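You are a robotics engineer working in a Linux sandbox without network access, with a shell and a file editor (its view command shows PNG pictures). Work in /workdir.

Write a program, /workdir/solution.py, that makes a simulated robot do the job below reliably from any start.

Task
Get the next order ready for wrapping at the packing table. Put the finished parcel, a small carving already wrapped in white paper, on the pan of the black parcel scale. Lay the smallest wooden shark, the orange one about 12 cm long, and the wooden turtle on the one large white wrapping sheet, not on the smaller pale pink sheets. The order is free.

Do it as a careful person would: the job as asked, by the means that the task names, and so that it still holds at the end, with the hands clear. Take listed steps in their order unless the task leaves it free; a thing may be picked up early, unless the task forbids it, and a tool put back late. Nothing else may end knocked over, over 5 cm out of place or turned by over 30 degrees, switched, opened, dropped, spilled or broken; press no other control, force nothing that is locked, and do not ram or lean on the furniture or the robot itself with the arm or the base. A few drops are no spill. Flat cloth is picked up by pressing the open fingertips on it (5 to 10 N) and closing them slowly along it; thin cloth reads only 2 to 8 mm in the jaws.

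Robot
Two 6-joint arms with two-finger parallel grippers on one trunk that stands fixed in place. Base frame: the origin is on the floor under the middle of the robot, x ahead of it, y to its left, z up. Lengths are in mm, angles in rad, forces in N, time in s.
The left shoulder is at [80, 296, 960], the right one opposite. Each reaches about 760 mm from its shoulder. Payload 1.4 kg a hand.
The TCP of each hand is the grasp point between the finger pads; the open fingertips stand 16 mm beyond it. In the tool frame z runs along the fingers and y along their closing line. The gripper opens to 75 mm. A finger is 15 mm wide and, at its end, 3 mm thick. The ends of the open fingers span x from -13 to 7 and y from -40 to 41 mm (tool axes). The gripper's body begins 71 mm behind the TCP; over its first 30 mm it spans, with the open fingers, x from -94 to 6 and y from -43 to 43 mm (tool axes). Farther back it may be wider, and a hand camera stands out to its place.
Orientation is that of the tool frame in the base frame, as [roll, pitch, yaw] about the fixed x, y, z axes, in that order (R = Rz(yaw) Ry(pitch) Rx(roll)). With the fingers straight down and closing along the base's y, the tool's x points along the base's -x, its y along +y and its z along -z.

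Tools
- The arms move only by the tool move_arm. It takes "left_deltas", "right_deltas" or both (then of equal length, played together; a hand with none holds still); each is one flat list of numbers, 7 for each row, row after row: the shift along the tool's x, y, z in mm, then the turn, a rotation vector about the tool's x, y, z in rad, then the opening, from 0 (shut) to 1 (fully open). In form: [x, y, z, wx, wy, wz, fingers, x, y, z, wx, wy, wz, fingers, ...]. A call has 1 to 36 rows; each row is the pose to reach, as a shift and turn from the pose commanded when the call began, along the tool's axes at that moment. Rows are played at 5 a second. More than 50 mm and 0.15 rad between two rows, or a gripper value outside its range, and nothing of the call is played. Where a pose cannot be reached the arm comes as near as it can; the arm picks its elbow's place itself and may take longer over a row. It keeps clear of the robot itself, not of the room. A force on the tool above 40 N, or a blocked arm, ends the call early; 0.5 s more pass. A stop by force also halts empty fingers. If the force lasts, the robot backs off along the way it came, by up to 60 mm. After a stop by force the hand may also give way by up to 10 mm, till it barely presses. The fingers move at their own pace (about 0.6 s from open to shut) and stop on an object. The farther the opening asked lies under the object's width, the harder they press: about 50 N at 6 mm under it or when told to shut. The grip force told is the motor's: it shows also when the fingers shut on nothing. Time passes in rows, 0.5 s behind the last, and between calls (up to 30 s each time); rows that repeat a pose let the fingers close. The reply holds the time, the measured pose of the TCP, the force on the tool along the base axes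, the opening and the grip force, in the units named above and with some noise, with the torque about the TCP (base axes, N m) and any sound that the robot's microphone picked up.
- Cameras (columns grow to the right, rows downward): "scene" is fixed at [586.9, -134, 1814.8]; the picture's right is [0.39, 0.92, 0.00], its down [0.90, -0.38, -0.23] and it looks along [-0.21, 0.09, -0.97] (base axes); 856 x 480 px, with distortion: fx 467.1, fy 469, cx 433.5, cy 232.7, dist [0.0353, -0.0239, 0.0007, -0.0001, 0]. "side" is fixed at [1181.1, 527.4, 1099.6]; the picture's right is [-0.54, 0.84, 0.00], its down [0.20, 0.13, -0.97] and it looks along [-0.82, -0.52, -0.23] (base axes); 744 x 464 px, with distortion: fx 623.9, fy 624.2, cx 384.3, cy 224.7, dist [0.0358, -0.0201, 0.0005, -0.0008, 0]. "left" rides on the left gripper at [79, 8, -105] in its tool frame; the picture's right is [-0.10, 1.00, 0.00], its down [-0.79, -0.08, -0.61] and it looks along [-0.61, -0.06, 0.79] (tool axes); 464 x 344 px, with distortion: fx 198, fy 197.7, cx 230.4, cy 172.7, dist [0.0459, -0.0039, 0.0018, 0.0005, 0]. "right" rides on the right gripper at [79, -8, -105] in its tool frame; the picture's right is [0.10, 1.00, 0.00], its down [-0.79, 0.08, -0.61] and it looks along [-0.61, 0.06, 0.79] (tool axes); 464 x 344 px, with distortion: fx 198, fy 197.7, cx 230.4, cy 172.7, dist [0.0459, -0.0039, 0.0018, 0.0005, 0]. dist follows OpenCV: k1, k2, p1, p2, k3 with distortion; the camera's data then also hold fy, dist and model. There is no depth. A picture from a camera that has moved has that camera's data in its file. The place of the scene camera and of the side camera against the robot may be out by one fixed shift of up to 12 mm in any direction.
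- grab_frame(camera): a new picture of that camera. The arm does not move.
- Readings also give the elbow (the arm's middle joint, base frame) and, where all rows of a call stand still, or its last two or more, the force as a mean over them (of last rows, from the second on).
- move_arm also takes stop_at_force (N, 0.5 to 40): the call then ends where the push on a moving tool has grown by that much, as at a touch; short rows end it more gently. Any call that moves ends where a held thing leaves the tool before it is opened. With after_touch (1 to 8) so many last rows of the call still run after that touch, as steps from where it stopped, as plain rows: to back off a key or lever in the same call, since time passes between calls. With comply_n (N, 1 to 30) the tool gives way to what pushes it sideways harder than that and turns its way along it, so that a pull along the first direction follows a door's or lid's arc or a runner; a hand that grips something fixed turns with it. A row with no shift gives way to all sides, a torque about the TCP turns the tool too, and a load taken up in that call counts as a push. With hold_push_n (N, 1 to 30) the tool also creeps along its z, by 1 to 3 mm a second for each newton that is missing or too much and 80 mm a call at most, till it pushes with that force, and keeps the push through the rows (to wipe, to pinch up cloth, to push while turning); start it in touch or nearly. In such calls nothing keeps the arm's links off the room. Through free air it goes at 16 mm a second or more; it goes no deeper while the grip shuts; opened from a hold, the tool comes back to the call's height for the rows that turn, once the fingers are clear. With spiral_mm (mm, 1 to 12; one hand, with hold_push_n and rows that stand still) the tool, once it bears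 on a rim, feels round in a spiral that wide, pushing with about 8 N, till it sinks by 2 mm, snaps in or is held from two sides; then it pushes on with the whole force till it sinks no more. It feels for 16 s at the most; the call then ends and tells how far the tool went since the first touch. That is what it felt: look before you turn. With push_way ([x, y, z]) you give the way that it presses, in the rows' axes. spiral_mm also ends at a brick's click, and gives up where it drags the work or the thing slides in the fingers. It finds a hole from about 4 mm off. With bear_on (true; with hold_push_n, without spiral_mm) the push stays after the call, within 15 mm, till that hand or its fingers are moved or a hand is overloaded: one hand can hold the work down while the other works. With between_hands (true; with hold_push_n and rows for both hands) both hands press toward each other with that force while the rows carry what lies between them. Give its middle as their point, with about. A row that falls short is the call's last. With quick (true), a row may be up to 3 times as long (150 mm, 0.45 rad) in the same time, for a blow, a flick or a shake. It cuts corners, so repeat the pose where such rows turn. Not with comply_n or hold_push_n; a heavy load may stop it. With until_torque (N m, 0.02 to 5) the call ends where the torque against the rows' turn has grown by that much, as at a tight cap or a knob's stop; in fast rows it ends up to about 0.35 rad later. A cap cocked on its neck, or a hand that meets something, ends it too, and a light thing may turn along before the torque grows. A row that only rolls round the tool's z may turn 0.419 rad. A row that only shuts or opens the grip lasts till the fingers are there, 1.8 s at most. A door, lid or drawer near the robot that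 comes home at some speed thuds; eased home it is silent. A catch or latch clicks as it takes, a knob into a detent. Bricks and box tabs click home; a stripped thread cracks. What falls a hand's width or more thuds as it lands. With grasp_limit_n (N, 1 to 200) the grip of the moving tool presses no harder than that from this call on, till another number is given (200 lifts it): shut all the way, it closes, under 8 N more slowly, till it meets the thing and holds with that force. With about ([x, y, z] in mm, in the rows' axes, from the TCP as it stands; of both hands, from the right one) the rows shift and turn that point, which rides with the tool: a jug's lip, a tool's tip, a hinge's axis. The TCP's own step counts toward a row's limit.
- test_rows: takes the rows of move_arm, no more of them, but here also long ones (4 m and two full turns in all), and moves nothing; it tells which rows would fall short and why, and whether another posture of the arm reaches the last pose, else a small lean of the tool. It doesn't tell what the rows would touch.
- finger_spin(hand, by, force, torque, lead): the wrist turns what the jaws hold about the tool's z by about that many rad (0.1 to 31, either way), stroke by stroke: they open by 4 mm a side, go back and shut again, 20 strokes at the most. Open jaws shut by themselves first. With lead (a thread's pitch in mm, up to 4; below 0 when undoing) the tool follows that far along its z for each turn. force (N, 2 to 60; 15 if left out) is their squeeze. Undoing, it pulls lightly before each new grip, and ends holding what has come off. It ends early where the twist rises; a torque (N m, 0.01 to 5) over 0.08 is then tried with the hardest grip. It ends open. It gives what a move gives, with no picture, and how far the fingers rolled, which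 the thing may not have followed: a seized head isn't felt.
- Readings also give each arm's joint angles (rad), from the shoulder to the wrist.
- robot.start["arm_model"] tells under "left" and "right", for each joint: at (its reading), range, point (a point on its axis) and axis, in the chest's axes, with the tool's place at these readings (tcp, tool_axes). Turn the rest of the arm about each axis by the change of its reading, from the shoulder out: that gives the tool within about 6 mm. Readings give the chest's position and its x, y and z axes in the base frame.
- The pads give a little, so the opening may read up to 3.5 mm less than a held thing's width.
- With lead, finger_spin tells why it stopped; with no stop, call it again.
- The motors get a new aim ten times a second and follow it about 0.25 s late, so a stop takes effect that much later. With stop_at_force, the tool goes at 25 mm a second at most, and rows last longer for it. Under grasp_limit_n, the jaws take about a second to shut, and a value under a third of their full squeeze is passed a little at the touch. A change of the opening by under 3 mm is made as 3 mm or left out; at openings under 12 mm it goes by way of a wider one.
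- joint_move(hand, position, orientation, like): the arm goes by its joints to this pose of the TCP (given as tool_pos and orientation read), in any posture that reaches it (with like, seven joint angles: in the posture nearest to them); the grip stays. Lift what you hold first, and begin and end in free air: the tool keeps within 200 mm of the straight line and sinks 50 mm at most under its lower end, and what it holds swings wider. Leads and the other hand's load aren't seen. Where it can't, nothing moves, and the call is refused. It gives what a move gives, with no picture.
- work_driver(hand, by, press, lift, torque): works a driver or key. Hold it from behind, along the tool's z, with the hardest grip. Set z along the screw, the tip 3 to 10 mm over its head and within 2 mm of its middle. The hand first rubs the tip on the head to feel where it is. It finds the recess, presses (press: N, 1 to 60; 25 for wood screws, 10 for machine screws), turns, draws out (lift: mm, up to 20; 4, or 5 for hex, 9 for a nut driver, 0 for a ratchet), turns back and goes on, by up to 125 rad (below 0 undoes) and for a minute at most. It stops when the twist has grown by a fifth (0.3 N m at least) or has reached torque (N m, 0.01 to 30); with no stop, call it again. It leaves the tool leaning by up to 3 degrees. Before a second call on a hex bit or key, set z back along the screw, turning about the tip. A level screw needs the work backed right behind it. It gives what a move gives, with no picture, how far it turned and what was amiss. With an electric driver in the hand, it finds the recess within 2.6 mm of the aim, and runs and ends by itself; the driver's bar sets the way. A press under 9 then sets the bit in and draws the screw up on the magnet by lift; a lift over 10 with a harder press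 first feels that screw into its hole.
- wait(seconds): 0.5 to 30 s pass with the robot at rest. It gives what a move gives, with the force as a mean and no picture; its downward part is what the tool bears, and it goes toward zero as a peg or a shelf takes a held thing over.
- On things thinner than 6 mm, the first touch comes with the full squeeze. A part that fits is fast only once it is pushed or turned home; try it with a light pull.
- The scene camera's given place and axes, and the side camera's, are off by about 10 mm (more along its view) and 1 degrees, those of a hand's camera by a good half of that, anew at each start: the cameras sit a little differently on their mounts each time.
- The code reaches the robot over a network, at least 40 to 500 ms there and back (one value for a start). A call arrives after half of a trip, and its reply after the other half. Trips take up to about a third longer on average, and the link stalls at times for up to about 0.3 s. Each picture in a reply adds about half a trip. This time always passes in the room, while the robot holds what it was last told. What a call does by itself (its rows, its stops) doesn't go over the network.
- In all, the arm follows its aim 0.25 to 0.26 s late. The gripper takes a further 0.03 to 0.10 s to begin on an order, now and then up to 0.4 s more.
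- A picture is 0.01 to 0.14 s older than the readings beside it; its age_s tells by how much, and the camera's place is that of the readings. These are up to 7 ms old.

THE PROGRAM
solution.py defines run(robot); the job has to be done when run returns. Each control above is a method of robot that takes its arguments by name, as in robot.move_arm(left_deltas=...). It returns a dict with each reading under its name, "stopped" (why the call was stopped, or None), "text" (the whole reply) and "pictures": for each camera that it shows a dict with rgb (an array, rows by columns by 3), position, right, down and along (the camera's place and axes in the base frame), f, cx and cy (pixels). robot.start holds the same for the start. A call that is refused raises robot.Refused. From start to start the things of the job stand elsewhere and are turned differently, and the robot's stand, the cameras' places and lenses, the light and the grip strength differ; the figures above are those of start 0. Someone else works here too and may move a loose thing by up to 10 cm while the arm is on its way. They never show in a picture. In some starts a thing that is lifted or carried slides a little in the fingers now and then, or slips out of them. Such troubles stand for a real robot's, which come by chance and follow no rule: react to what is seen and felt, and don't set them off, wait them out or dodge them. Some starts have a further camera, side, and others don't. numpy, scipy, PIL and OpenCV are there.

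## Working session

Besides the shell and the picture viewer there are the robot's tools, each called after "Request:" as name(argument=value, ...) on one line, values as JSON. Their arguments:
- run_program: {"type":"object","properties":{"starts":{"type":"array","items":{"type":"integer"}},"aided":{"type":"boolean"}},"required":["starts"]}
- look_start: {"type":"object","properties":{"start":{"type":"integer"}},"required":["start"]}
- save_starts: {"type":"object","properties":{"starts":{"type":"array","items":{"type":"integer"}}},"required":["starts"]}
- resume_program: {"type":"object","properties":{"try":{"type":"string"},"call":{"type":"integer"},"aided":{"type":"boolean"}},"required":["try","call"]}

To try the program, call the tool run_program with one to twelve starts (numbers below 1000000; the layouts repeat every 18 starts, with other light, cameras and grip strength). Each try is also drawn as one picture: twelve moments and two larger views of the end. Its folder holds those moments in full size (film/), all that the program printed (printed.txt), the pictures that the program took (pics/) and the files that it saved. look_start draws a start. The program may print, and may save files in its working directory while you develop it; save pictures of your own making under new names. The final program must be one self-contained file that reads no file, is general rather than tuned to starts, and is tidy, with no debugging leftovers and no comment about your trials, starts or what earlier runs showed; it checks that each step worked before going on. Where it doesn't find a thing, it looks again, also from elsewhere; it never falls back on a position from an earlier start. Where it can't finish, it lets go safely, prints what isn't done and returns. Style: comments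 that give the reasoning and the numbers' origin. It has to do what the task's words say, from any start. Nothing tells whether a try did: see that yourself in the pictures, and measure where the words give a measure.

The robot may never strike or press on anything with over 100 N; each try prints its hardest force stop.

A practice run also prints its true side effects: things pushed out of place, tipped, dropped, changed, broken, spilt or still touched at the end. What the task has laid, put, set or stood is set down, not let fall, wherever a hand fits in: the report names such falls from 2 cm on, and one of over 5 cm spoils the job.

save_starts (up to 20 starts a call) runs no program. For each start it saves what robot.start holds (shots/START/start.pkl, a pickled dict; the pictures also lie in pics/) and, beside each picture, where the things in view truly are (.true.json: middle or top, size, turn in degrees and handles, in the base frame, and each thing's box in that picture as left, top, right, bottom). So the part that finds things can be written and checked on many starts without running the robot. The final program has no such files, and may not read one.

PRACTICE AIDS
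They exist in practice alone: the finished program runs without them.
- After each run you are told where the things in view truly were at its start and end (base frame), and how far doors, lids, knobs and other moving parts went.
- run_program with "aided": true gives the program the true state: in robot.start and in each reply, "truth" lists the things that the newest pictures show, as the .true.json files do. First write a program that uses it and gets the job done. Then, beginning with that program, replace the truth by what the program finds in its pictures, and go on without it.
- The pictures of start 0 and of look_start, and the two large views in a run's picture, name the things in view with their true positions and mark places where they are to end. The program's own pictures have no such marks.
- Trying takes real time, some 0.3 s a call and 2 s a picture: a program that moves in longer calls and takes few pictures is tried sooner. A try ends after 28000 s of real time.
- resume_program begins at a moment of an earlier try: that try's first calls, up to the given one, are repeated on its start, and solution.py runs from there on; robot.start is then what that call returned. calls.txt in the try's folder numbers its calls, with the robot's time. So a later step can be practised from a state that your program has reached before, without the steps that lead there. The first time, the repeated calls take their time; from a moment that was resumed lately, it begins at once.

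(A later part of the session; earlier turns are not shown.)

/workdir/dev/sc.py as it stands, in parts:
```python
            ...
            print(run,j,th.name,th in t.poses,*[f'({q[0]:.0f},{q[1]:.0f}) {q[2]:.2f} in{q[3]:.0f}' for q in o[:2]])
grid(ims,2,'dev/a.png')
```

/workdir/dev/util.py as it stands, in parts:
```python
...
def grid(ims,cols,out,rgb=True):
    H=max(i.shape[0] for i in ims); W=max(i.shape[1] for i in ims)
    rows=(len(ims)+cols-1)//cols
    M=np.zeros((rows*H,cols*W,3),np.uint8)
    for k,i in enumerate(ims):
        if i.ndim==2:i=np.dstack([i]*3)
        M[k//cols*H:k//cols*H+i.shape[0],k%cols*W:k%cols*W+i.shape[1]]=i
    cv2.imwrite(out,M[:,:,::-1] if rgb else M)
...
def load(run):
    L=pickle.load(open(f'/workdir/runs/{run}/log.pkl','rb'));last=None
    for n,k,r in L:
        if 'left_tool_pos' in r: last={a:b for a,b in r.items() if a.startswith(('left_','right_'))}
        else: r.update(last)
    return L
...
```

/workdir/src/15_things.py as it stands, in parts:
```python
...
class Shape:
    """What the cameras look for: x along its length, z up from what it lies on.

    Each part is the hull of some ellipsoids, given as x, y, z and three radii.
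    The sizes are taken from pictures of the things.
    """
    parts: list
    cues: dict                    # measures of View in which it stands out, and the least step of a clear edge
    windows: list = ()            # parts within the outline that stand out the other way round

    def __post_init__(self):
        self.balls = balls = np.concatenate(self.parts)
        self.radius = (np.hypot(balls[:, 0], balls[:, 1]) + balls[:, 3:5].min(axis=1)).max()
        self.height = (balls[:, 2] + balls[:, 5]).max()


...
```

Request:
run_program(starts=[30,47,56,0,26,38,42,33], aided=true)

```text
start 30: the program ran to its end; ended at 278 s after 186 calls; force stops 0; side effects: none; picture: runs/013_start30/film.png
truly, at the start (base frame, mm): carving wrapped in paper middle [577.0, -217.0, 766.0], turned 162.0 degrees; parcel scale pan top [397.0, -300.0, 767.0], turned -90.0 degrees; wooden orange shark carving middle [379.0, 341.0, 768.0], turned 21.0 degrees; white wrapping sheet middle [515.0, 49.0, 750.0], its own corners [[364.0, 248.0, 750.0], [398.0, -174.0, 750.0], [635.0, -157.0, 750.0], [667.0, 270.0, 751.0]], 100% lying open; wooden turtle carving middle [348.0, 461.0, 762.0], turned -4.0 degrees; parcel scale tare button middle [293.0, -355.0, 764.0], slid to -0.0 (shut 0.0, open 2.0); parcel scale middle [380.0, -300.0, 757.0], turned -90.0 degrees; wooden pale shark carving middle [602.0, 352.0, 781.0], turned 18.0 degrees; wooden humpback whale carving middle [616.0, 329.0, 769.0], turned 19.0 degrees; wooden dark shark carving middle [625.0, 387.0, 764.0], turned 7.0 degrees; large sealed carton middle [606.0, -597.0, 885.0], turned -86.0 degrees
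truly, at the end (base frame, mm): carving wrapped in paper middle [508.0, -62.0, 766.0], turned 180.0 degrees; parcel scale pan top [397.0, -300.0, 767.0], turned -90.0 degrees; wooden orange shark carving middle [379.0, 341.0, 768.0], turned 21.0 degrees; white wrapping sheet middle [515.0, 50.0, 750.0], its own corners [[364.0, 249.0, 750.0], [398.0, -173.0, 750.0], [635.0, -156.0, 750.0], [667.0, 272.0, 751.0]], 100% lying open; wooden turtle carving middle [348.0, 461.0, 762.0], turned -4.0 degrees; parcel scale middle [380.0, -300.0, 757.0], turned -90.0 degrees; parcel scale tare button middle [293.0, -355.0, 764.0], slid to -0.0 (shut 0.0, open 2.0); wooden humpback whale carving middle [616.0, 329.0, 769.0], turned 19.0 degrees; wooden pale shark carving middle [602.0, 352.0, 781.0], turned 18.0 degrees
truly, parts that move: parcel scale tare button slides from 0 (shut) to 2 (open) mm: -0 at the start, -0 to -0 on the way, -0 at the end; tall table carton front long flap turns from 0 (shut) to 110 (open) degrees: -0 at the start, -0 to -0 on the way, -0 at the end; tall table carton second short flap turns from 0 (shut) to 110 (open) degrees: -0 at the start, -0 to -0 on the way, -0 at the end; tall table carton first short flap turns from 0 (shut) to 110 (open) degrees: -0 at the start, -0 to -0 on the way, -0 at the end; flat table carton front long flap turns from 0 (shut) to 110 (open) degrees: -0 at the start, -0 to -0 on the way, -0 at the end; tall table carton back long flap turns from 0 (shut) to 110 (open) degrees: -0 at the start, -0 to -0 on the way, -0 at the end; flat table carton second short flap turns from 0 (shut) to 110 (open) degrees: -0 at the start, -0 to -0 on the way, -0 at the end; flat table carton first short flap turns from 0 (shut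) to 110 (open) degrees: -0 at the start, -0 to -0 on the way, -0 at the end
retry the fingers came down on something

start 47: the program ran to its end; ended at 157 s after 127 calls; force stops 0; side effects: none; picture: runs/013_start47/film.png
truly, at the start (base frame, mm): carving wrapped in paper middle [642.0, -313.0, 766.0], turned 148.0 degrees; parcel scale pan top [447.0, -300.0, 767.0], turned -90.0 degrees; wooden orange shark carving middle [409.0, 375.0, 768.0], turned 119.0 degrees; white wrapping sheet middle [565.0, 49.0, 750.0], its own corners [[414.0, 248.0, 750.0], [448.0, -174.0, 750.0], [685.0, -157.0, 750.0], [717.0, 270.0, 751.0]], 100% lying open; wooden turtle carving middle [493.0, 524.0, 762.0], turned -104.0 degrees; parcel scale tare button middle [343.0, -355.0, 764.0], slid to -0.0 (shut 0.0, open 2.0); parcel scale middle [430.0, -300.0, 757.0], turned -90.0 degrees; wooden pale shark carving middle [652.0, 352.0, 781.0], turned 18.0 degrees; wooden humpback whale carving middle [666.0, 329.0, 769.0], turned 19.0 degrees; wooden dark shark carving middle [675.0, 387.0, 764.0], turned 7.0 degrees; large sealed carton middle [656.0, -597.0, 885.0], turned -86.0 degrees
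truly, at the end (base frame, mm): carving wrapped in paper middle [617.0, -119.0, 766.0], turned 177.0 degrees; parcel scale pan top [447.0, -300.0, 767.0], turned -90.0 degrees; wooden orange shark carving middle [409.0, 375.0, 768.0], turned 119.0 degrees; white wrapping sheet middle [565.0, 49.0, 750.0], its own corners [[414.0, 248.0, 750.0], [448.0, -174.0, 750.0], [685.0, -157.0, 750.0], [717.0, 270.0, 751.0]], 100% lying open; wooden turtle carving middle [493.0, 524.0, 762.0], turned -104.0 degrees; parcel scale middle [430.0, -300.0, 757.0], turned -90.0 degrees
truly, parts that move: parcel scale tare button slides from 0 (shut) to 2 (open) mm: -0 at the start, -0 to -0 on the way, -0 at the end; tall table carton front long flap turns from 0 (shut) to 110 (open) degrees: -0 at the start, -0 to -0 on the way, -0 at the end; tall table carton second short flap turns from 0 (shut) to 110 (open) degrees: -0 at the start, -0 to -0 on the way, -0 at the end; tall table carton first short flap turns from 0 (shut) to 110 (open) degrees: -0 at the start, -0 to -0 on the way, -0 at the end; tall table carton back long flap turns from 0 (shut) to 110 (open) degrees: -0 at the start, -0 to -0 on the way, -0 at the end; flat table carton second short flap turns from 0 (shut) to 110 (open) degrees: -0 at the start, -0 to -0 on the way, -0 at the end; flat table carton front long flap turns from 0 (shut) to 110 (open) degrees: -0 at the start, -0 to -0 on the way, -0 at the end; flat table carton first short flap turns from 0 (shut) to 110 (open) degrees: -0 at the start, -0 to -0 on the way, -0 at the end
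retry the hand's camera doesn't show it
stop the hand's camera doesn't show it

start 56: the program ran to its end; ended at 219 s after 170 calls; force stops 0; side effects: none; picture: runs/013_start56/film.png
truly, at the start (base frame, mm): carving wrapped in paper middle [610.0, -335.0, 766.0], turned 151.0 degrees; parcel scale pan top [397.0, -300.0, 767.0], turned -90.0 degrees; wooden orange shark carving middle [402.0, 343.0, 768.0], turned 119.0 degrees; white wrapping sheet middle [515.0, 49.0, 750.0], its own corners [[364.0, 248.0, 750.0], [398.0, -174.0, 750.0], [635.0, -157.0, 750.0], [667.0, 270.0, 751.0]], 100% lying open; wooden turtle carving middle [370.0, 485.0, 762.0], turned -169.0 degrees; parcel scale tare button middle [293.0, -355.0, 764.0], slid to -0.0 (shut 0.0, open 2.0); parcel scale middle [380.0, -300.0, 757.0], turned -90.0 degrees; large sealed carton middle [606.0, -597.0, 885.0], turned -86.0 degrees; wooden pale shark carving middle [602.0, 352.0, 781.0], turned 18.0 degrees; wooden humpback whale carving middle [616.0, 329.0, 769.0], turned 19.0 degrees
truly, at the end (base frame, mm): carving wrapped in paper middle [549.0, -69.0, 766.0], turned -151.0 degrees; parcel scale pan top [397.0, -300.0, 767.0], turned -90.0 degrees; wooden orange shark carving middle [402.0, 343.0, 768.0], turned 119.0 degrees; white wrapping sheet middle [513.0, 53.0, 750.0], its own corners [[360.0, 251.0, 750.0], [398.0, -171.0, 750.0], [635.0, -152.0, 750.0], [663.0, 275.0, 751.0]], 100% lying open; wooden turtle carving middle [370.0, 485.0, 762.0], turned -169.0 degrees; parcel scale middle [380.0, -300.0, 757.0], turned -90.0 degrees; parcel scale tare button middle [293.0, -355.0, 764.0], slid to -0.0 (shut 0.0, open 2.0); dark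 red pen middle [923.0, -163.0, 757.0], turned -102.0 degrees; tall table carton front long flap middle [881.0, -361.0, 899.0], turned to -0.0 degrees (shut 0.0, open 110.0)
truly, parts that move: parcel scale tare button slides from 0 (shut) to 2 (open) mm: -0 at the start, -0 to -0 on the way, -0 at the end; tall table carton front long flap turns from 0 (shut) to 110 (open) degrees: -0 at the start, -0 to -0 on the way, -0 at the end; tall table carton second short flap turns from 0 (shut) to 110 (open) degrees: -0 at the start, -0 to -0 on the way, -0 at the end; tall table carton first short flap turns from 0 (shut) to 110 (open) degrees: -0 at the start, -0 to -0 on the way, -0 at the end; tall table carton back long flap turns from 0 (shut) to 110 (open) degrees: -0 at the start, -0 to -0 on the way, -0 at the end; flat table carton second short flap turns from 0 (shut) to 110 (open) degrees: -0 at the start, -0 to -0 on the way, -0 at the end; flat table carton front long flap turns from 0 (shut) to 110 (open) degrees: -0 at the start, -0 to -0 on the way, -0 at the end; flat table carton back long flap turns from 0 (shut) to 110 (open) degrees: -0 at the start, -0 to -0 on the way, -0 at the end

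start 0: the program ran to its end; ended at 97 s after 77 calls; force stops 0; side effects: none; picture: runs/013_start0/film.png
truly, at the start (base frame, mm): carving wrapped in paper middle [634.0, -265.0, 766.0], turned 22.0 degrees; parcel scale pan top [447.0, -300.0, 767.0], turned -90.0 degrees; wooden orange shark carving middle [451.0, 328.0, 768.0], turned 2.0 degrees; white wrapping sheet middle [565.0, 49.0, 750.0], its own corners [[414.0, 248.0, 750.0], [448.0, -174.0, 750.0], [685.0, -157.0, 750.0], [717.0, 270.0, 751.0]], 100% lying open; wooden turtle carving middle [448.0, 418.0, 762.0], turned 173.0 degrees; parcel scale tare button middle [343.0, -355.0, 764.0], slid to -0.0 (shut 0.0, open 2.0); parcel scale middle [430.0, -300.0, 757.0], turned -90.0 degrees; wooden pale shark carving middle [652.0, 352.0, 781.0], turned 18.0 degrees; wooden humpback whale carving middle [666.0, 329.0, 769.0], turned 19.0 degrees; large sealed carton middle [656.0, -597.0, 885.0], turned -86.0 degrees; wooden dark shark carving middle [675.0, 387.0, 764.0], turned 7.0 degrees
truly, at the end (base frame, mm): carving wrapped in paper middle [570.0, -140.0, 766.0], turned -30.0 degrees; parcel scale pan top [447.0, -300.0, 767.0], turned -90.0 degrees; wooden orange shark carving middle [451.0, 328.0, 768.0], turned 2.0 degrees; white wrapping sheet middle [565.0, 49.0, 750.0], its own corners [[414.0, 248.0, 750.0], [448.0, -175.0, 750.0], [685.0, -157.0, 750.0], [717.0, 270.0, 751.0]], 100% lying open; wooden turtle carving middle [448.0, 418.0, 762.0], turned 173.0 degrees; parcel scale middle [430.0, -300.0, 757.0], turned -90.0 degrees; parcel scale tare button middle [343.0, -355.0, 764.0], slid to -0.0 (shut 0.0, open 2.0)
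truly, parts that move: parcel scale tare button slides from 0 (shut) to 2 (open) mm: -0 at the start, -0 to -0 on the way, -0 at the end; tall table carton front long flap turns from 0 (shut) to 110 (open) degrees: -0 at the start, -0 to -0 on the way, -0 at the end; tall table carton first short flap turns from 0 (shut) to 110 (open) degrees: -0 at the start, -0 to -0 on the way, -0 at the end; tall table carton back long flap turns from 0 (shut) to 110 (open) degrees: -0 at the start, -0 to -0 on the way, -0 at the end; tall table carton second short flap turns from 0 (shut) to 110 (open) degrees: -0 at the start, -0 to -0 on the way, -0 at the end; flat table carton second short flap turns from 0 (shut) to 110 (open) degrees: -0 at the start, -0 to -0 on the way, -0 at the end; flat table carton front long flap turns from 0 (shut) to 110 (open) degrees: -0 at the start, -0 to -0 on the way, -0 at the end
retry the hand's camera doesn't show it
stop the hand's camera doesn't show it

start 26: the program ran to its end; ended at 208 s after 144 calls; force stops 0; side effects: paper was pushed out of place; picture: runs/013_start26/film.png
truly, at the start (base frame, mm): carving wrapped in paper middle [705.0, -290.0, 766.0], turned -29.0 degrees; parcel scale pan top [447.0, -300.0, 767.0], turned -90.0 degrees; wooden orange shark carving middle [438.0, 333.0, 768.0], turned 62.0 degrees; white wrapping sheet middle [565.0, 49.0, 750.0], its own corners [[414.0, 248.0, 750.0], [448.0, -174.0, 750.0], [685.0, -157.0, 750.0], [717.0, 270.0, 751.0]], 100% lying open; wooden turtle carving middle [446.0, 502.0, 762.0], turned 80.0 degrees; parcel scale tare button middle [343.0, -355.0, 764.0], slid to -0.0 (shut 0.0, open 2.0); parcel scale middle [430.0, -300.0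, 757.0], turned -90.0 degrees; wooden pale shark carving middle [652.0, 352.0, 781.0], turned 18.0 degrees; wooden humpback whale carving middle [666.0, 329.0, 769.0], turned 19.0 degrees; wooden dark shark carving middle [675.0, 387.0, 764.0], turned 7.0 degrees; large sealed carton middle [656.0, -597.0, 885.0], turned -86.0 degrees
truly, at the end (base frame, mm): carving wrapped in paper middle [559.0, -103.0, 766.0], turned 25.0 degrees; parcel scale pan top [447.0, -300.0, 767.0], turned -90.0 degrees; wooden orange shark carving middle [438.0, 333.0, 768.0], turned 62.0 degrees; white wrapping sheet middle [519.0, 103.0, 750.0], its own corners [[415.0, 330.0, 750.0], [355.0, -89.0, 750.0], [590.0, -124.0, 750.0], [715.0, 285.0, 751.0]], 100% lying open; wooden turtle carving middle [446.0, 502.0, 762.0], turned 80.0 degrees; parcel scale middle [430.0, -300.0, 757.0], turned -90.0 degrees; large sealed carton middle [656.0, -597.0, 885.0], turned -86.0 degrees; tall table carton front long flap middle [931.0, -361.0, 899.0], turned to -0.0 degrees (shut 0.0, open 110.0)
truly, parts that move: parcel scale tare button slides from 0 (shut) to 2 (open) mm: -0 at the start, -0 to -0 on the way, -0 at the end; tall table carton front long flap turns from 0 (shut) to 110 (open) degrees: -0 at the start, -0 to -0 on the way, -0 at the end; tall table carton second short flap turns from 0 (shut) to 110 (open) degrees: -0 at the start, -0 to -0 on the way, -0 at the end; tall table carton first short flap turns from 0 (shut) to 110 (open) degrees: -0 at the start, -0 to -0 on the way, -0 at the end; tall table carton back long flap turns from 0 (shut) to 110 (open) degrees: -0 at the start, -0 to -0 on the way, -0 at the end; flat table carton front long flap turns from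 0 (shut) to 110 (open) degrees: -0 at the start, -0 to -0 on the way, -0 at the end; flat table carton second short flap turns from 0 (shut) to 110 (open) degrees: -0 at the start, -0 to -0 on the way, -0 at the end

start 38: the program ran to its end; ended at 142 s after 109 calls; force stops 0; side effects: none; picture: runs/013_start38/film.png
truly, at the start (base frame, mm): carving wrapped in paper middle [610.0, -335.0, 766.0], turned 151.0 degrees; parcel scale pan top [397.0, -300.0, 767.0], turned -90.0 degrees; wooden orange shark carving middle [402.0, 343.0, 768.0], turned 119.0 degrees; white wrapping sheet middle [515.0, 49.0, 750.0], its own corners [[364.0, 248.0, 750.0], [398.0, -174.0, 750.0], [635.0, -157.0, 750.0], [667.0, 270.0, 751.0]], 100% lying open; wooden turtle carving middle [370.0, 485.0, 762.0], turned -169.0 degrees; parcel scale tare button middle [293.0, -355.0, 764.0], slid to -0.0 (shut 0.0, open 2.0); parcel scale middle [380.0, -300.0, 757.0], turned -90.0 degrees; wooden humpback whale carving middle [616.0, 329.0, 769.0], turned 19.0 degrees; wooden pale shark carving middle [602.0, 352.0, 781.0], turned 18.0 degrees; large sealed carton middle [606.0, -597.0, 885.0], turned -86.0 degrees; wooden dark shark carving middle [625.0, 387.0, 764.0], turned 7.0 degrees
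truly, at the end (base frame, mm): carving wrapped in paper middle [512.0, -127.0, 766.0], turned 132.0 degrees; parcel scale pan top [397.0, -300.0, 767.0], turned -90.0 degrees; wooden orange shark carving middle [402.0, 343.0, 768.0], turned 119.0 degrees; white wrapping sheet middle [512.0, 52.0, 750.0], its own corners [[363.0, 252.0, 750.0], [392.0, -170.0, 750.0], [629.0, -156.0, 750.0], [666.0, 271.0, 751.0]], 100% lying open; wooden turtle carving middle [370.0, 485.0, 762.0], turned -169.0 degrees; parcel scale middle [380.0, -300.0, 757.0], turned -90.0 degrees; parcel scale tare button middle [293.0, -355.0, 764.0], slid to -0.0 (shut 0.0, open 2.0)
truly, parts that move: parcel scale tare button slides from 0 (shut) to 2 (open) mm: -0 at the start, -0 to -0 on the way, -0 at the end; tall table carton front long flap turns from 0 (shut) to 110 (open) degrees: -0 at the start, -0 to -0 on the way, -0 at the end; tall table carton first short flap turns from 0 (shut) to 110 (open) degrees: -0 at the start, -0 to -0 on the way, -0 at the end; tall table carton back long flap turns from 0 (shut) to 110 (open) degrees: -0 at the start, -0 to -0 on the way, -0 at the end; tall table carton second short flap turns from 0 (shut) to 110 (open) degrees: -0 at the start, -0 to -0 on the way, -0 at the end; flat table carton front long flap turns from 0 (shut) to 110 (open) degrees: -0 at the start, -0 to -0 on the way, -0 at the end; flat table carton back long flap turns from 0 (shut) to 110 (open) degrees: -0 at the start, -0 to -0 on the way, -0 at the end
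retry the hand's camera doesn't show it
stop the hand's camera doesn't show it

start 42: the program ran to its end; ended at 183 s after 133 calls; force stops 0; side effects: none; picture: runs/013_start42/film.png
truly, at the start (base frame, mm): carving wrapped in paper middle [591.0, -298.0, 766.0], turned 176.0 degrees; parcel scale pan top [397.0, -300.0, 767.0], turned -90.0 degrees; wooden orange shark carving middle [416.0, 316.0, 768.0], turned -177.0 degrees; white wrapping sheet middle [515.0, 49.0, 750.0], its own corners [[364.0, 248.0, 750.0], [398.0, -174.0, 750.0], [635.0, -157.0, 750.0], [667.0, 270.0, 751.0]], 100% lying open; wooden turtle carving middle [380.0, 442.0, 762.0], turned -6.0 degrees; parcel scale tare button middle [293.0, -355.0, 764.0], slid to -0.0 (shut 0.0, open 2.0); parcel scale middle [380.0, -300.0, 757.0], turned -90.0 degrees; wooden humpback whale carving middle [616.0, 329.0, 769.0], turned 19.0 degrees; wooden pale shark carving middle [602.0, 352.0, 781.0], turned 18.0 degrees; large sealed carton middle [606.0, -597.0, 885.0], turned -86.0 degrees; wooden dark shark carving middle [625.0, 387.0, 764.0], turned 7.0 degrees
truly, at the end (base frame, mm): carving wrapped in paper middle [502.0, -117.0, 766.0], turned -134.0 degrees; parcel scale pan top [397.0, -300.0, 767.0], turned -90.0 degrees; wooden orange shark carving middle [416.0, 316.0, 768.0], turned -177.0 degrees; white wrapping sheet middle [514.0, 47.0, 750.0], its own corners [[366.0, 248.0, 750.0], [394.0, -175.0, 750.0], [631.0, -161.0, 750.0], [669.0, 266.0, 751.0]], 100% lying open; wooden turtle carving middle [380.0, 442.0, 762.0], turned -6.0 degrees; parcel scale middle [380.0, -300.0, 757.0], turned -90.0 degrees; parcel scale tare button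 middle [293.0, -355.0, 764.0], slid to -0.0 (shut 0.0, open 2.0)
truly, parts that move: parcel scale tare button slides from 0 (shut) to 2 (open) mm: -0 at the start, -0 to -0 on the way, -0 at the end; tall table carton front long flap turns from 0 (shut) to 110 (open) degrees: -0 at the start, -0 to -0 on the way, -0 at the end; tall table carton second short flap turns from 0 (shut) to 110 (open) degrees: -0 at the start, -0 to -0 on the way, -0 at the end; tall table carton first short flap turns from 0 (shut) to 110 (open) degrees: -0 at the start, -0 to -0 on the way, -0 at the end; tall table carton back long flap turns from 0 (shut) to 110 (open) degrees: -0 at the start, -0 to -0 on the way, -0 at the end; flat table carton second short flap turns from 0 (shut) to 110 (open) degrees: -0 at the start, -0 to -0 on the way, -0 at the end; flat table carton front long flap turns from 0 (shut) to 110 (open) degrees: -0 at the start, -0 to -0 on the way, -0 at the end; flat table carton first short flap turns from 0 (shut) to 110 (open) degrees: -0 at the start, -0 to -0 on the way, -0 at the end
retry the hand's camera doesn't show it
stop the hand's camera doesn't show it

start 33: the program ran to its end; ended at 153 s after 115 calls; force stops 0; side effects: none; picture: runs/013_start33/film.png
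truly, at the start (base frame, mm): carving wrapped in paper middle [568.0, -299.0, 766.0], turned -92.0 degrees; parcel scale pan top [397.0, -300.0, 767.0], turned -90.0 degrees; wooden orange shark carving middle [362.0, 366.0, 768.0], turned 175.0 degrees; white wrapping sheet middle [515.0, 49.0, 750.0], its own corners [[364.0, 248.0, 750.0], [398.0, -174.0, 750.0], [635.0, -157.0, 750.0], [667.0, 270.0, 751.0]], 100% lying open; wooden turtle carving middle [384.0, 499.0, 762.0], turned 62.0 degrees; parcel scale tare button middle [293.0, -355.0, 764.0], slid to -0.0 (shut 0.0, open 2.0); parcel scale middle [380.0, -300.0, 757.0], turned -90.0 degrees; large sealed carton middle [606.0, -597.0, 885.0], turned -86.0 degrees; wooden pale shark carving middle [602.0, 352.0, 781.0], turned 18.0 degrees; wooden humpback whale carving middle [616.0, 329.0, 769.0], turned 19.0 degrees; wooden dark shark carving middle [625.0, 387.0, 764.0], turned 7.0 degrees
truly, at the end (base frame, mm): carving wrapped in paper middle [520.0, -141.0, 766.0], turned -152.0 degrees; parcel scale pan top [397.0, -300.0, 767.0], turned -90.0 degrees; wooden orange shark carving middle [362.0, 366.0, 768.0], turned 175.0 degrees; white wrapping sheet middle [514.0, 48.0, 750.0], its own corners [[365.0, 249.0, 750.0], [394.0, -174.0, 750.0], [631.0, -160.0, 750.0], [668.0, 267.0, 751.0]], 100% lying open; wooden turtle carving middle [384.0, 499.0, 762.0], turned 62.0 degrees; parcel scale middle [380.0, -300.0, 757.0], turned -90.0 degrees; parcel scale tare button middle [293.0, -355.0, 764.0], slid to -0.0 (shut 0.0, open 2.0)
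truly, parts that move: parcel scale tare button slides from 0 (shut) to 2 (open) mm: -0 at the start, -0 to -0 on the way, -0 at the end; tall table carton front long flap turns from 0 (shut) to 110 (open) degrees: -0 at the start, -0 to -0 on the way, -0 at the end; tall table carton second short flap turns from 0 (shut) to 110 (open) degrees: -0 at the start, -0 to -0 on the way, -0 at the end; tall table carton first short flap turns from 0 (shut) to 110 (open) degrees: -0 at the start, -0 to -0 on the way, -0 at the end; tall table carton back long flap turns from 0 (shut) to 110 (open) degrees: -0 at the start, -0 to -0 on the way, -0 at the end; flat table carton second short flap turns from 0 (shut) to 110 (open) degrees: -0 at the start, -0 to -0 on the way, -0 at the end; flat table carton front long flap turns from 0 (shut) to 110 (open) degrees: -0 at the start, -0 to -0 on the way, -0 at the end
retry the hand's camera doesn't show it
stop the hand's camera doesn't show it
```

```bash
cd /workdir && export OMP_NUM_THREADS=1 OPENBLAS_NUM_THREADS=1; cat > /tmp/v.py <<'E'
import sys;sys.path.insert(0,'/workdir/dev')
from util import *
for s in sys.argv[1:]:
  L=load(s);last=None
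  for i,(n,k,r) in enumerate(L):
    for t in r.get('truth',[]):
        if t['name']=='white wrapping sheet':
            c=np.array(t.get('centre',t.get('top')))
            if last is None or np.abs(c-last).max()>1.5: print(s,i,c)
            last=c
E
python /tmp/v.py 013_start26 013_start56 013_start38; python dev/tell.py 013_start26 calls,sight,grip 50 125 | cut -c1-200
```

```text
013_start26 0 [565.  49. 750.]
013_start26 26 [556.  66. 750.]
013_start26 27 [556.  71. 750.]
013_start26 71 [557.  75. 750.]
013_start26 72 [555.  77. 750.]
013_start26 73 [541.  87. 750.]
013_start26 74 [535.  92. 750.]
013_start26 76 [523. 100. 750.]
013_start26 77 [519. 103. 750.]
013_start56 0 [515.  49. 750.]
013_start56 127 [515.  53. 750.]
013_start56 128 [513.  53. 750.]
013_start38 0 [515.  49. 750.]
013_start38 24 [514.  55. 750.]
013_start38 76 [512.  52. 750.]
51 81.0 r move<travel<shot 4 [ 382.  -140.1  905.5] F [-2.3 -2.2 -0.6] w 75.0  
52 82.5 r move<travel<shot 4 [387.4 -70.5 875.3] F [-2.6 -3.7 -0.2] w 75.0  
54 84.4 r move<travel<shot 3 [393.8 -90.3 902.7] F [-0.3  1.9 -1. ] w 75.0  
55 85.7 r move<travel<shot 3 [ 400.7 -108.2  938.8] F [-1.2 -0.1 -2.9] w 75.0  
57 87.4 r move<travel<shot 2 [ 412.1 -113.   917.4] F [-0.1  1.2  2.4] w 75.0  
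58 88.7 r move<travel<shot 3 [ 412.4 -118.5  873.3] F [-1.2  1.5  1.5] w 75.0  
59 grip l parcel 3333.3 None
59 grip r parcel 4.7 [-13.5   0.   25.1   0.   15.    0. ]
60 91.2 r move<travel<aim 4 [ 451.5 -134.3  866.9] F [-3.6 -0.8 -0.7] w 75.0  
61 92.7 r move<travel<aim 4 [ 498.8 -150.2  869.4] F [-9.1 -3.5 -0.5] w 75.0  
62 sight parcel exp [ 535.4 -162.7  750. ] -17.6 seen [ 557.2 -167.6  748. ] -19.7 0.93 slant [-0.1 -2.7] 0.63 true [555.0, -172.0] -20.0
62 grip r parcel 3.2 [ 5.2  0.  25.3  0.  20.   0. ]
63 94.5 r move<travel<aim 3 [ 530.6 -155.6  869.5] F [1.  0.3 1.1] w 75.0  
64 sight parcel exp [ 557.2 -167.6  748. ] -19.7 seen [ 555.6 -168.   747.6] -19.8 0.94 slant [-0.7 -4.3] 0.61 true [555.0, -172.0] -20.0
65 96.8 r move<settle<take 5 [ 546.8 -164.8  816.2] F [3.2 2.6 1.3] w 75.0  
66 sight parcel exp [ 555.6 -168.   747.6] -19.8 seen [ 556.8 -169.7  749. ] -19.5 0.96 slant [-0.3 -4.1] 0.64 true [555.0, -172.0] -20.0
67 99.0 r move<take 5 [ 559.4 -174.4  777.2] F [-5.3 -0.8  0.7] w 75.0  
68 sight parcel exp [ 556.8 -169.7  749. ] -19.5 seen [ 558.2 -170.4  749.8] -19.5 0.86 slant [ 0.3 -3.2] 0.64 true [555.0, -172.0] -20.0
69 103.0 r set_fingers<take 6 [ 562.  -174.6  777.9] F [2.5 2.3 0.3] w 49.5  
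70 104.5 r move 4 [ 555.1 -176.1  784.7] F [ 0.1 -0.8 -3.4] w 49.5  
71 106.9 r move 6 [ 550.6 -116.7  813.1] F [-4.2 -2.1 -2. ] w 48.9  
72 108.7 r move 4 [ 546.2 -113.4  796.2] F [-10.1  -4.3   1.8] w 48.9  
73 110.3 r touch_down<let_go 2 [ 546.6 -113.1  796. ] F [ 0.7 -0.6  1.6] w 48.9  
74 111.4 r touch_down<let_go 2 [ 547.  -113.5  795.6] F [2.  2.1 4.8] w 48.9  
75 112.6 r touch_down<let_go 2 [ 547.  -113.3  795.3] F [-0.9 -0.6  5. ] w 48.9  
76 114.4 r touch_down<let_go 2 [ 547.6 -113.5  795. ] F [6.4 3.1 5.9] w 48.9  
77 115.5 r touch_down<let_go 2 [ 547.6 -113.2  794.6] F [1.1 1.4 6.1] w 48.9  
78 116.5 r touch_down<let_go 2 [ 548.  -113.2  794.4] F [-0.1  1.   7.7] w 48.9  
79 117.6 r touch_down<let_go 2 [ 546.3 -113.6  795.6] F [-5.2 -4.1  0.3] w 48.9  
80 119.5 r set_fingers<let_go 3 [ 546.7 -114.3  796.1] F [-0.1  0.2 -0.9] w 69.0  
81 121.0 r move<let_go 4 [ 542.9 -116.2  821.1] F [-1.8 -1.7 -2. ] w 69.0  
82 122.3 r move<let_go 3 [ 546.1 -114.6  864.8] F [ 0.6 -0.4 -1.4] w 69.0  
83 123.2 r set_fingers<let_go 1 [ 546.1 -114.4  864.9] F [-0.6 -0.3 -2.2] w 75.0  
84 125.9 r move<travel<park 9 [ 357.1 -284.7  940.2] F [2.7 2.4 1.4] w 75.0  
85 128.0 r move<travel<park 7 [ 246.9 -410.3  996.8] F [-2.5  2.7 -1.7] w 75.0  
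87 130.6 r move<travel<shot 7 [ 322.9 -246.7  984.1] F [-4.5 -2.3 -0.7] w 75.0  
88 132.6 r move<travel<shot 7 [401.1 -95.2 970.2] F [-5.2 -3.  -2.2] w 75.0  
90 134.9 r move<travel<shot 4 [ 398.4 -195.2  968.1] F [5.1 2.2 1.6] w 75.0  
91 136.1 r move<travel<shot 3 [ 438.2 -251.6  973.2] F [-5.8 -0.5 -2.3] w 75.0  
93 138.6 r move<travel<shot 6 [ 449.1 -198.   952.2] F [ 3.1 -0.3  0.7] w 75.0  
94 140.5 r move<travel<shot 6 [ 457.2 -146.   949.1] F [0.  0.1 0.5] w 75.0  
96 142.2 r move<travel<shot 2 [ 455.4 -127.4  943.6] F [-7.6 -5.  -2.9] w 75.0  
97 143.6 r move<travel<shot 3 [453.9 -59.  943.5] F [4.1 2.8 2.4] w 75.0  
99 145.5 r move<travel<shot 3 [459.5 -91.  900.6] F [7.4 5.5 0.5] w 75.0  
100 146.9 r move<travel<shot 4 [ 519.3 -122.8  879. ] F [-4.9 -2.7 -0.5] w 75.0  
101 grip l parcel 3333.3 None
101 grip r parcel 1.3 [-6.2  0.  25.2  0.  25.   0. ]
102 149.1 r move<travel<aim 2 [ 506.5 -107.3  861.8] F [ 5.2  2.5 -1. ] w 75.0  
103 150.5 r move<travel<aim 3 [500.4 -87.2 875.7] F [-0.6 -0.7 -1.5] w 75.0  
104 sight parcel exp [ 543.  -113.5  750. ] -29.5 seen [ 539.8 -106.8  751.6] -29.6 0.77 slant [-0.1 -3.1] 0.62 true [541.0, -117.0] -31.0
104 grip r parcel 0.8 [-4.8  0.  25.3  0.  20.   0. ]
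105 152.2 r move<travel<aim 2 [506.4 -84.2 885. ] F [-5.5 -1.2 -0.4] w 75.0  
106 sight parcel exp [ 539.8 -106.8  751.6] -29.6 seen [ 537.  -111.3  749.1] -30.1 0.73 slant [ 0.6 -4.9] 0.61 true [541.0, -117.0] -31.0
107 154.5 r move<settle<take 6 [ 521.3 -101.8  814.2] F [3.6 2.  0.4] w 75.0  
108 sight parcel exp [ 537.  -111.3  749.1] -30.1 seen [ 541.6 -112.6  749.5] -30.2 0.81 slant [ 0.9 -4.5] 0.66 true [541.0, -117.0] -31.0
109 156.6 r move<take 5 [ 534.4 -110.9  777.8] F [-5.4 -1.6  1.5] w 75.0  
110 sight parcel exp [ 541.6 -112.6  749.5] -30.2 seen [ 542.9 -113.1  749.1] -29.5 0.78 slant [ 0.9 -3.7] 0.63 true [541.0, -117.0] -31.0
111 160.7 r set_fingers<take 6 [ 535.7 -110.5  778. ] F [-6.  -2.1  0.9] w 49.5  
112 162.9 r move 4 [ 530.3 -112.4  790.6] F [-7.1 -2.4 -2. ] w 49.5  
113 166.0 r move 10 [ 555.4 -100.2  813. ] F [ 5.   3.2 -0.9] w 49.5  
114 167.5 r move 4 [ 555.1 -100.4  792.6] F [ 3.9  1.6 -0.5] w 49.5  
115 168.8 r touch_down<let_go 2 [ 555.9 -100.2  789.8] F [ 6.   2.7 -0.6] w 49.5  
116 169.8 r touch_down<let_go 2 [ 555.1 -100.   787.8] F [-6.2 -2.8  0.5] w 49.5  
117 171.3 r touch_down<let_go 2 [556.4 -99.9 784.6] F [-4.3 -2.1  1.2] w 49.5  
118 172.6 r touch_down<let_go 2 [554.8 -98.8 780.8] F [-8.9 -4.3  1.5] w 49.5  
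119 173.8 r touch_down<let_go 2 [555.6 -99.3 779.7] F [-1.3 -1.8 -0.3] w 49.5  
120 174.9 r touch_down<let_go 2 [555.7 -99.4 779.2] F [-2.8 -1.   2.3] w 49.5  
121 176.0 r touch_down<let_go 2 [555.9 -99.7 779. ] F [-2.6 -0.5  3.3] w 49.5  
122 177.5 r touch_down<let_go 2 [554.  -99.2 780.1] F [ 1.5  0.5 -0.9] w 49.5  
123 178.9 r set_fingers<let_go 3 [ 554.6 -100.   780.2] F [-1.5 -0.9  0. ] w 69.6  
124 180.4 r move<let_go 4 [ 551.5 -101.2  810.7] F [ 0.2 -0.1 -2.2] w 69.6  
125 181.9 r move<let_go 4 [ 553.7 -100.1  864.6] F [-4.1 -1.5 -1.8] w 69.6  
```

```bash
cd /workdir && export OMP_NUM_THREADS=1 OPENBLAS_NUM_THREADS=1; python dev/tell.py 013_start26 calls,sight,grip 10 40 | cut -c1-200; cat > /tmp/v.py <<'E'
import sys;sys.path.insert(0,'/workdir/dev')
from util import *
L=load('013_start26');ims=[]
for i in (23,25,26,27,69,70,71,72,73,74,76,78):
    r=L[i][2];print(i,list(r.get('pictures',{})),[(t['centre'],t['size'],t['yaw']) for t in r.get('truth',[]) if 'wrapped' in t['name']])
    if 'right' in r.get('pictures',{}):
        im=r['pictures']['right']['rgb'][:260].copy();cv2.putText(im,str(i),(5,20),0,.7,(0,255,0),2);ims.append(im)
if ims: grid(ims,4,'dev/a.png')
E
python /tmp/v.py
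```

```text
10 20.4 r move<travel<check_scale 4 [ 383.6 -269.1  967. ] F [-3.4  0.3 -0.3] w 75.0  
11 sight scale exp [ 408.5 -287.   750. ] -0.7 seen [ 426.9 -295.6  742.4] 1.1 0.89 slant [-0.8 -3.6] 0.0 true [430.0, -300.0] -90.0
11 grip l parcel 3333.3 None
11 grip r parcel 8.4 [-20.4  -1.4  24.4   0.   40.    5. ]
12 23.5 r move<travel<aim 7 [ 495.5 -261.   924. ] F [4.  0.1 1.1] w 75.0  
13 25.5 r move<travel<aim 7 [ 602.3 -246.9  864.6] F [-5.7 -1.2  1.6] w 75.0  
14 sight parcel exp [ 697.9 -286.7  750. ] -30.2 seen [ 720.9 -289.   745.2] -29.4 0.86 slant [-2.2 -1.8] 0.59 true [705.0, -290.0] -29.0
14 grip r parcel 14.9 [-30.4  -1.4  24.4   0.   40.    5. ]
15 27.2 r move<travel<aim 2 [ 620.6 -245.6  866.7] F [-5.3 -1.9  0.8] w 75.0  
16 sight parcel exp [ 720.9 -289.   745.2] -29.4 seen [ 706.4 -286.4  751.7] -28.2 0.92 slant [-1.  -3.2] 0.59 true [705.0, -290.0] -29.0
16 grip r parcel 9.0 [-20.4  -1.4  24.4   0.   40.    5. ]
17 28.9 r move<travel<aim 2 [ 612.  -247.8  859.1] F [ 7.9  2.5 -0.5] w 75.0  
18 sight parcel exp [ 706.4 -286.4  751.7] -28.2 seen [ 716.2 -287.1  752.9] -28.2 0.87 slant [-3.4 -1. ] 0.57 true [705.0, -290.0] -29.0
19 31.2 r move<settle<take 6 [ 668.7 -264.5  834.3] F [-7.  -0.9  0.2] w 75.0  
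20 32.4 r trim<settle<take 3 [ 669.9 -265.3  820.3] F [0.2 0.6 2.5] w 75.0  
21 sight parcel exp [ 716.2 -287.1  752.9] -28.2 seen [ 705.6 -290.7  757.3] -31.3 0.71 slant [-3.4 -2.9] 0.56 true [705.0, -290.0] -29.0
22 34.7 r move<take 6 [ 685.7 -279.3  783.4] F [-9.  -1.1  1. ] w 75.0  
23 sight parcel exp [ 705.6 -290.7  757.3] -31.3 seen [ 708.  -291.5  757. ] -28.5 0.87 slant [-2.1 -2.9] 0.59 true [705.0, -290.0] -29.0
24 39.2 r set_fingers<take 6 [ 685.9 -279.8  783.2] F [0.6 0.2 1.8] w 49.8  
25 41.3 r move 4 [ 679.2 -280.4  787.9] F [-5.8 -0.8 -1.6] w 50.1  
26 45.2 r move 15 [ 513.8 -161.1  802.3] F [ 6.3  3.  -3.1] w 48.9  
27 47.0 r move 3 [ 515.  -155.2  799.7] F [ 0.4 -0.3  1.3] w 48.9  
28 48.6 r touch_down<let_go 2 [ 515.4 -154.8  798.3] F [-5.2 -3.7  3.9] w 48.9  
29 50.3 r touch_down<let_go 2 [ 516.4 -154.5  797.4] F [-2.8 -2.8  4.3] w 48.9  
30 51.4 r touch_down<let_go 2 [ 517.4 -154.   797.5] F [-0.4 -0.2  4.5] w 48.9  
31 52.5 r touch_down<let_go 2 [ 519.  -154.2  797.4] F [-1.6 -0.2  6.6] w 48.9  
32 53.6 r touch_down<let_go 2 [ 520.2 -153.8  797.1] F [-1.9 -1.2  5.7] w 48.9  
33 54.6 r touch_down<let_go 2 [ 521.6 -153.6  796.8] F [-4.6 -1.9  6.9] w 48.9  
34 56.4 r touch_down<let_go 2 [ 520.1 -155.1  798.8] F [ 4.1  2.9 -1. ] w 48.9  
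35 57.9 r set_fingers<let_go 3 [ 519.1 -153.6  797.5] F [ 2.2  1.1 -0.2] w 69.0  
36 59.3 r move<let_go 4 [ 514.1 -156.1  828.6] F [-0.5  0.4 -1.8] w 69.0  
37 60.7 r move<let_go 3 [ 517.3 -153.8  867. ] F [-0.3 -0.5 -2.7] w 69.0  
38 61.8 r set_fingers<let_go 1 [ 516.8 -154.7  866.9] F [-1.3  0.1 -3.3] w 75.0  
39 64.1 r move<travel<park 7 [ 391.9 -279.8  936.3] F [2.8 2.9 0.8] w 75.0  
40 66.4 r move<travel<park 8 [ 252.4 -408.4  999.2] F [-1.3  2.9 -1.7] w 75.0  
23 ['right'] [([705.0, -290.0, 766.0], [120.0, 50.0, 32.0], -29.0)]
25 [] [([698.0, -291.0, 766.0], [120.0, 50.0, 32.0], -28.0)]
26 [] [([548.0, -179.0, 770.0], [120.0, 50.0, 32.0], -20.0)]
27 [] [([550.0, -173.0, 768.0], [120.0, 50.0, 32.0], -20.0)]
69 [] [([554.0, -174.0, 766.0], [120.0, 50.0, 32.0], -21.0)]
70 [] [([546.0, -176.0, 772.0], [120.0, 50.0, 32.0], -21.0)]
71 [] [([546.0, -119.0, 783.0], [120.0, 50.0, 32.0], -31.0)]
72 [] [([542.0, -116.0, 767.0], [120.0, 50.0, 32.0], -31.0)]
73 [] [([542.0, -116.0, 766.0], [120.0, 50.0, 32.0], -30.0)]
74 [] [([542.0, -116.0, 766.0], [120.0, 50.0, 32.0], -30.0)]
76 [] [([543.0, -116.0, 766.0], [120.0, 50.0, 32.0], -31.0)]
78 [] [([543.0, -116.0, 766.0], [120.0, 50.0, 32.0], -31.0)]
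```

View /workdir/dev/a.png

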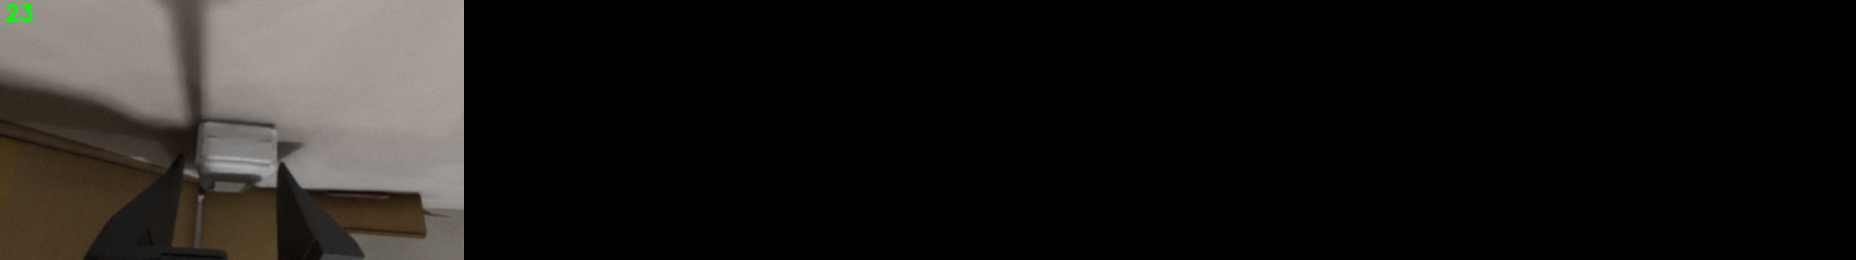

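```bash
cd /workdir && export OMP_NUM_THREADS=1 OPENBLAS_NUM_THREADS=1; cat > dev/sl.py <<'E'
"""slides in the fingers during carries"""
import sys,os;sys.path.insert(0,'/workdir/dev')
from util import *
NM={'wooden orange shark carving':'shark','wooden turtle carving':'turtle','carving wrapped in paper':'parcel'}
n=0
for d in sorted(glob.glob('/workdir/runs/*')):
    run=os.path.basename(d)
    if run[:3]<sys.argv[1] or not os.path.exists(d+'/notes.pkl'): continue
    L=load(run);N=pickle.load(open(d+'/notes.pkl','rb'))
    for i,(nn,k,r) in enumerate(L):
        if nn=='move_arm' and 'set_fingers<take' in r['stack'] and r.get('truth'):
            x=[x for x in N if x[1]=='sight' and x[0]<i][-1];side,th=x[2],x[3]
            def rel(r):
                t=[t for t in r.get('truth',[]) if NM.get(t['name'])==th]
                if not t: return None
                A=Rot.from_euler('xyz',r[side+'_orientation']).as_matrix()
                return (np.array(t[0]['centre'])-r[side+'_tool_pos']),t[0]['centre'][2],r[side+'_grip_width']
            j=i;R=[]
            while j<len(L) and not ('set_fingers<let_go' in L[j][2]['stack']):
                q=rel(L[j][2])
                if q: R.append((j,*q))
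                j+=1
            n+=1
            if len(R)<3: continue
            dz=np.array([q[1][2] for q in R]);ok=np.array([q[3]>.6*R[0][3] for q in R])
            if not ok.any(): continue
            if (dz[0]-dz[ok]).max()>7 or not ok.all(): print(run,th,i,'drop',' '.join(f'{dz[0]-a:.0f}/{q[2]-R[0][2]:.0f}'+('' if o else 'X') for a,q,o in zip(dz,R,ok)))
print(n)
E
python dev/sl.py 007
```

```text
007_start7 parcel 19 drop 0/0 0/39 1/50 11/31 -0/58 -2/59 -2/57 -2/53 -2/48 -2/42 -2/40 -2/37 -2/33 -2/31 -2/28 -2/24 -2/21 -2/18 -2/17 -2/17 -3/17
008_start1 shark 27 drop 0/0 32/0 79/0
008_start4 shark 53 drop 0/0 24/-1X 61/-1X 92/-1X
009_start10 shark 33 drop 0/0 0/23 1/30 38/-2X 85/-2X
009_start14 parcel 22 drop 0/0 1/14 17/20 17/22 15/24 18/21 16/21 16/17 16/17 16/17 16/17 15/17 14/17 15/16 15/17
009_start14 shark 55 drop 0/0 1/24 0/31 32/-3X 84/-3X
009_start17 turtle 71 drop 0/0 1/15 30/0X
009_start17 turtle 128 drop 0/0 1/17 1/30 41/0X
011_start19 parcel 21 drop 0/0 2/15 2/34 -0/40 -2/35 -3/36 -4/37 15/18 68/18
011_start19 turtle 65 drop 0/0 0/21 1/29 0/36 -2/30 -2/22 -1/27 -1/35 -1/27 26/0 52/0 86/0
011_start19 shark 130 drop 0/0 0/20 -0/30 -1/34 -2/31 -2/32 -0/31 -0/37 37/0 84/0
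011_start21 turtle 65 drop 0/0 1/10 1/30 -0/35 -1/31 -1/32 -2/32 -2/38 -1/33 -1/32 32/0 55/0 95/0
011_start24 parcel 21 drop 0/0 1/19 2/34 0/40 -1/36 20/15 72/15
011_start24 shark 42 drop 0/0 1/20 1/29 -0/40 -0/31 31/0 61/0 98/0
011_start28 parcel 22 drop 0/0 1/18 1/34 1/39 0/36 -1/37 -1/42 25/17 70/17
011_start8 parcel 22 drop 0/0 3/14 2/33 1/35 37/0 81/0
011_start8 shark 42 drop 0/0 0/19 1/29 0/34 -0/37 -0/33 -0/34 33/0 60/0 94/0
012_start20 shark 32 drop 0/0 -0/23 -0/30 -0/31 -0/35 -0/31 2/28 1/27 2/26 28/0 51/0 91/0
012_start20 turtle 59 drop 0/0 1/19 1/28 34/0
012_start21 shark 34 drop 0/0 0/20 0/30 0/39 1/32 1/33 34/0 62/0 97/0
012_start21 turtle 59 drop 0/0 1/10 1/31 1/35 -1/32 -0/32 32/0 68/0 95/0
012_start21 parcel 85 drop 0/0 1/15 2/34 1/38 1/34 0/34 -1/33 15/17 51/17 75/17
012_start22 parcel 22 drop 0/0 1/18 0/36 1/41 5/31 18/19 69/19
012_start22 shark 43 drop 0/0 1/21 -0/31 0/33 33/0 68/0 94/0
012_start22 turtle 66 drop 0/0 1/20 1/28 -1/41 -2/31 -2/23 -3/31 28/0 65/0 92/0
012_start25 parcel 21 drop 0/0 1/7 23/0X
012_start25 turtle 228 drop 0/0 2/15 3/24 2/30 1/30 0/31 0/33 1/37 1/30 2/30 13/0X
012_start27 parcel 22 drop 0/0 2/14 2/34 1/36 1/31 1/26 13/16 70/16
012_start27 turtle 76 drop 0/0 1/7 1/32 -0/36 36/0 85/0
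012_start29 shark 33 drop 0/0 -1/22 -0/29 -0/35 36/0 82/0
012_start29 turtle 57 drop 0/0 -0/27 -1/32 -1/31 -1/31 -2/41 -2/34 32/0 62/0 97/0
012_start29 parcel 85 drop 0/0 1/16 2/33 1/41 -1/36 24/10 62/10 86/10
012_start32 shark 49 drop 0/0 1/21 1/28 -0/33 -0/36 -1/31 -1/31 -1/32 32/-1 58/-1 94/-1
012_start32 turtle 75 drop 0/0 2/16 1/30 -0/32 -0/31 -1/33 32/0 68/0 92/0
013_start26 parcel 24 drop 0/0 5/0 15/4 14/2 14/1 14/0 14/0 14/0 14/0 14/0 16/0
013_start26 parcel 69 drop 0/0 1/6 18/17 17/1 18/0 18/0 17/0 17/0 17/0 16/0 18/0
013_start38 parcel 21 drop 0/0 2/4 20/26 19/1 19/1 20/0 20/0 20/0 19/0 20/1
178
```

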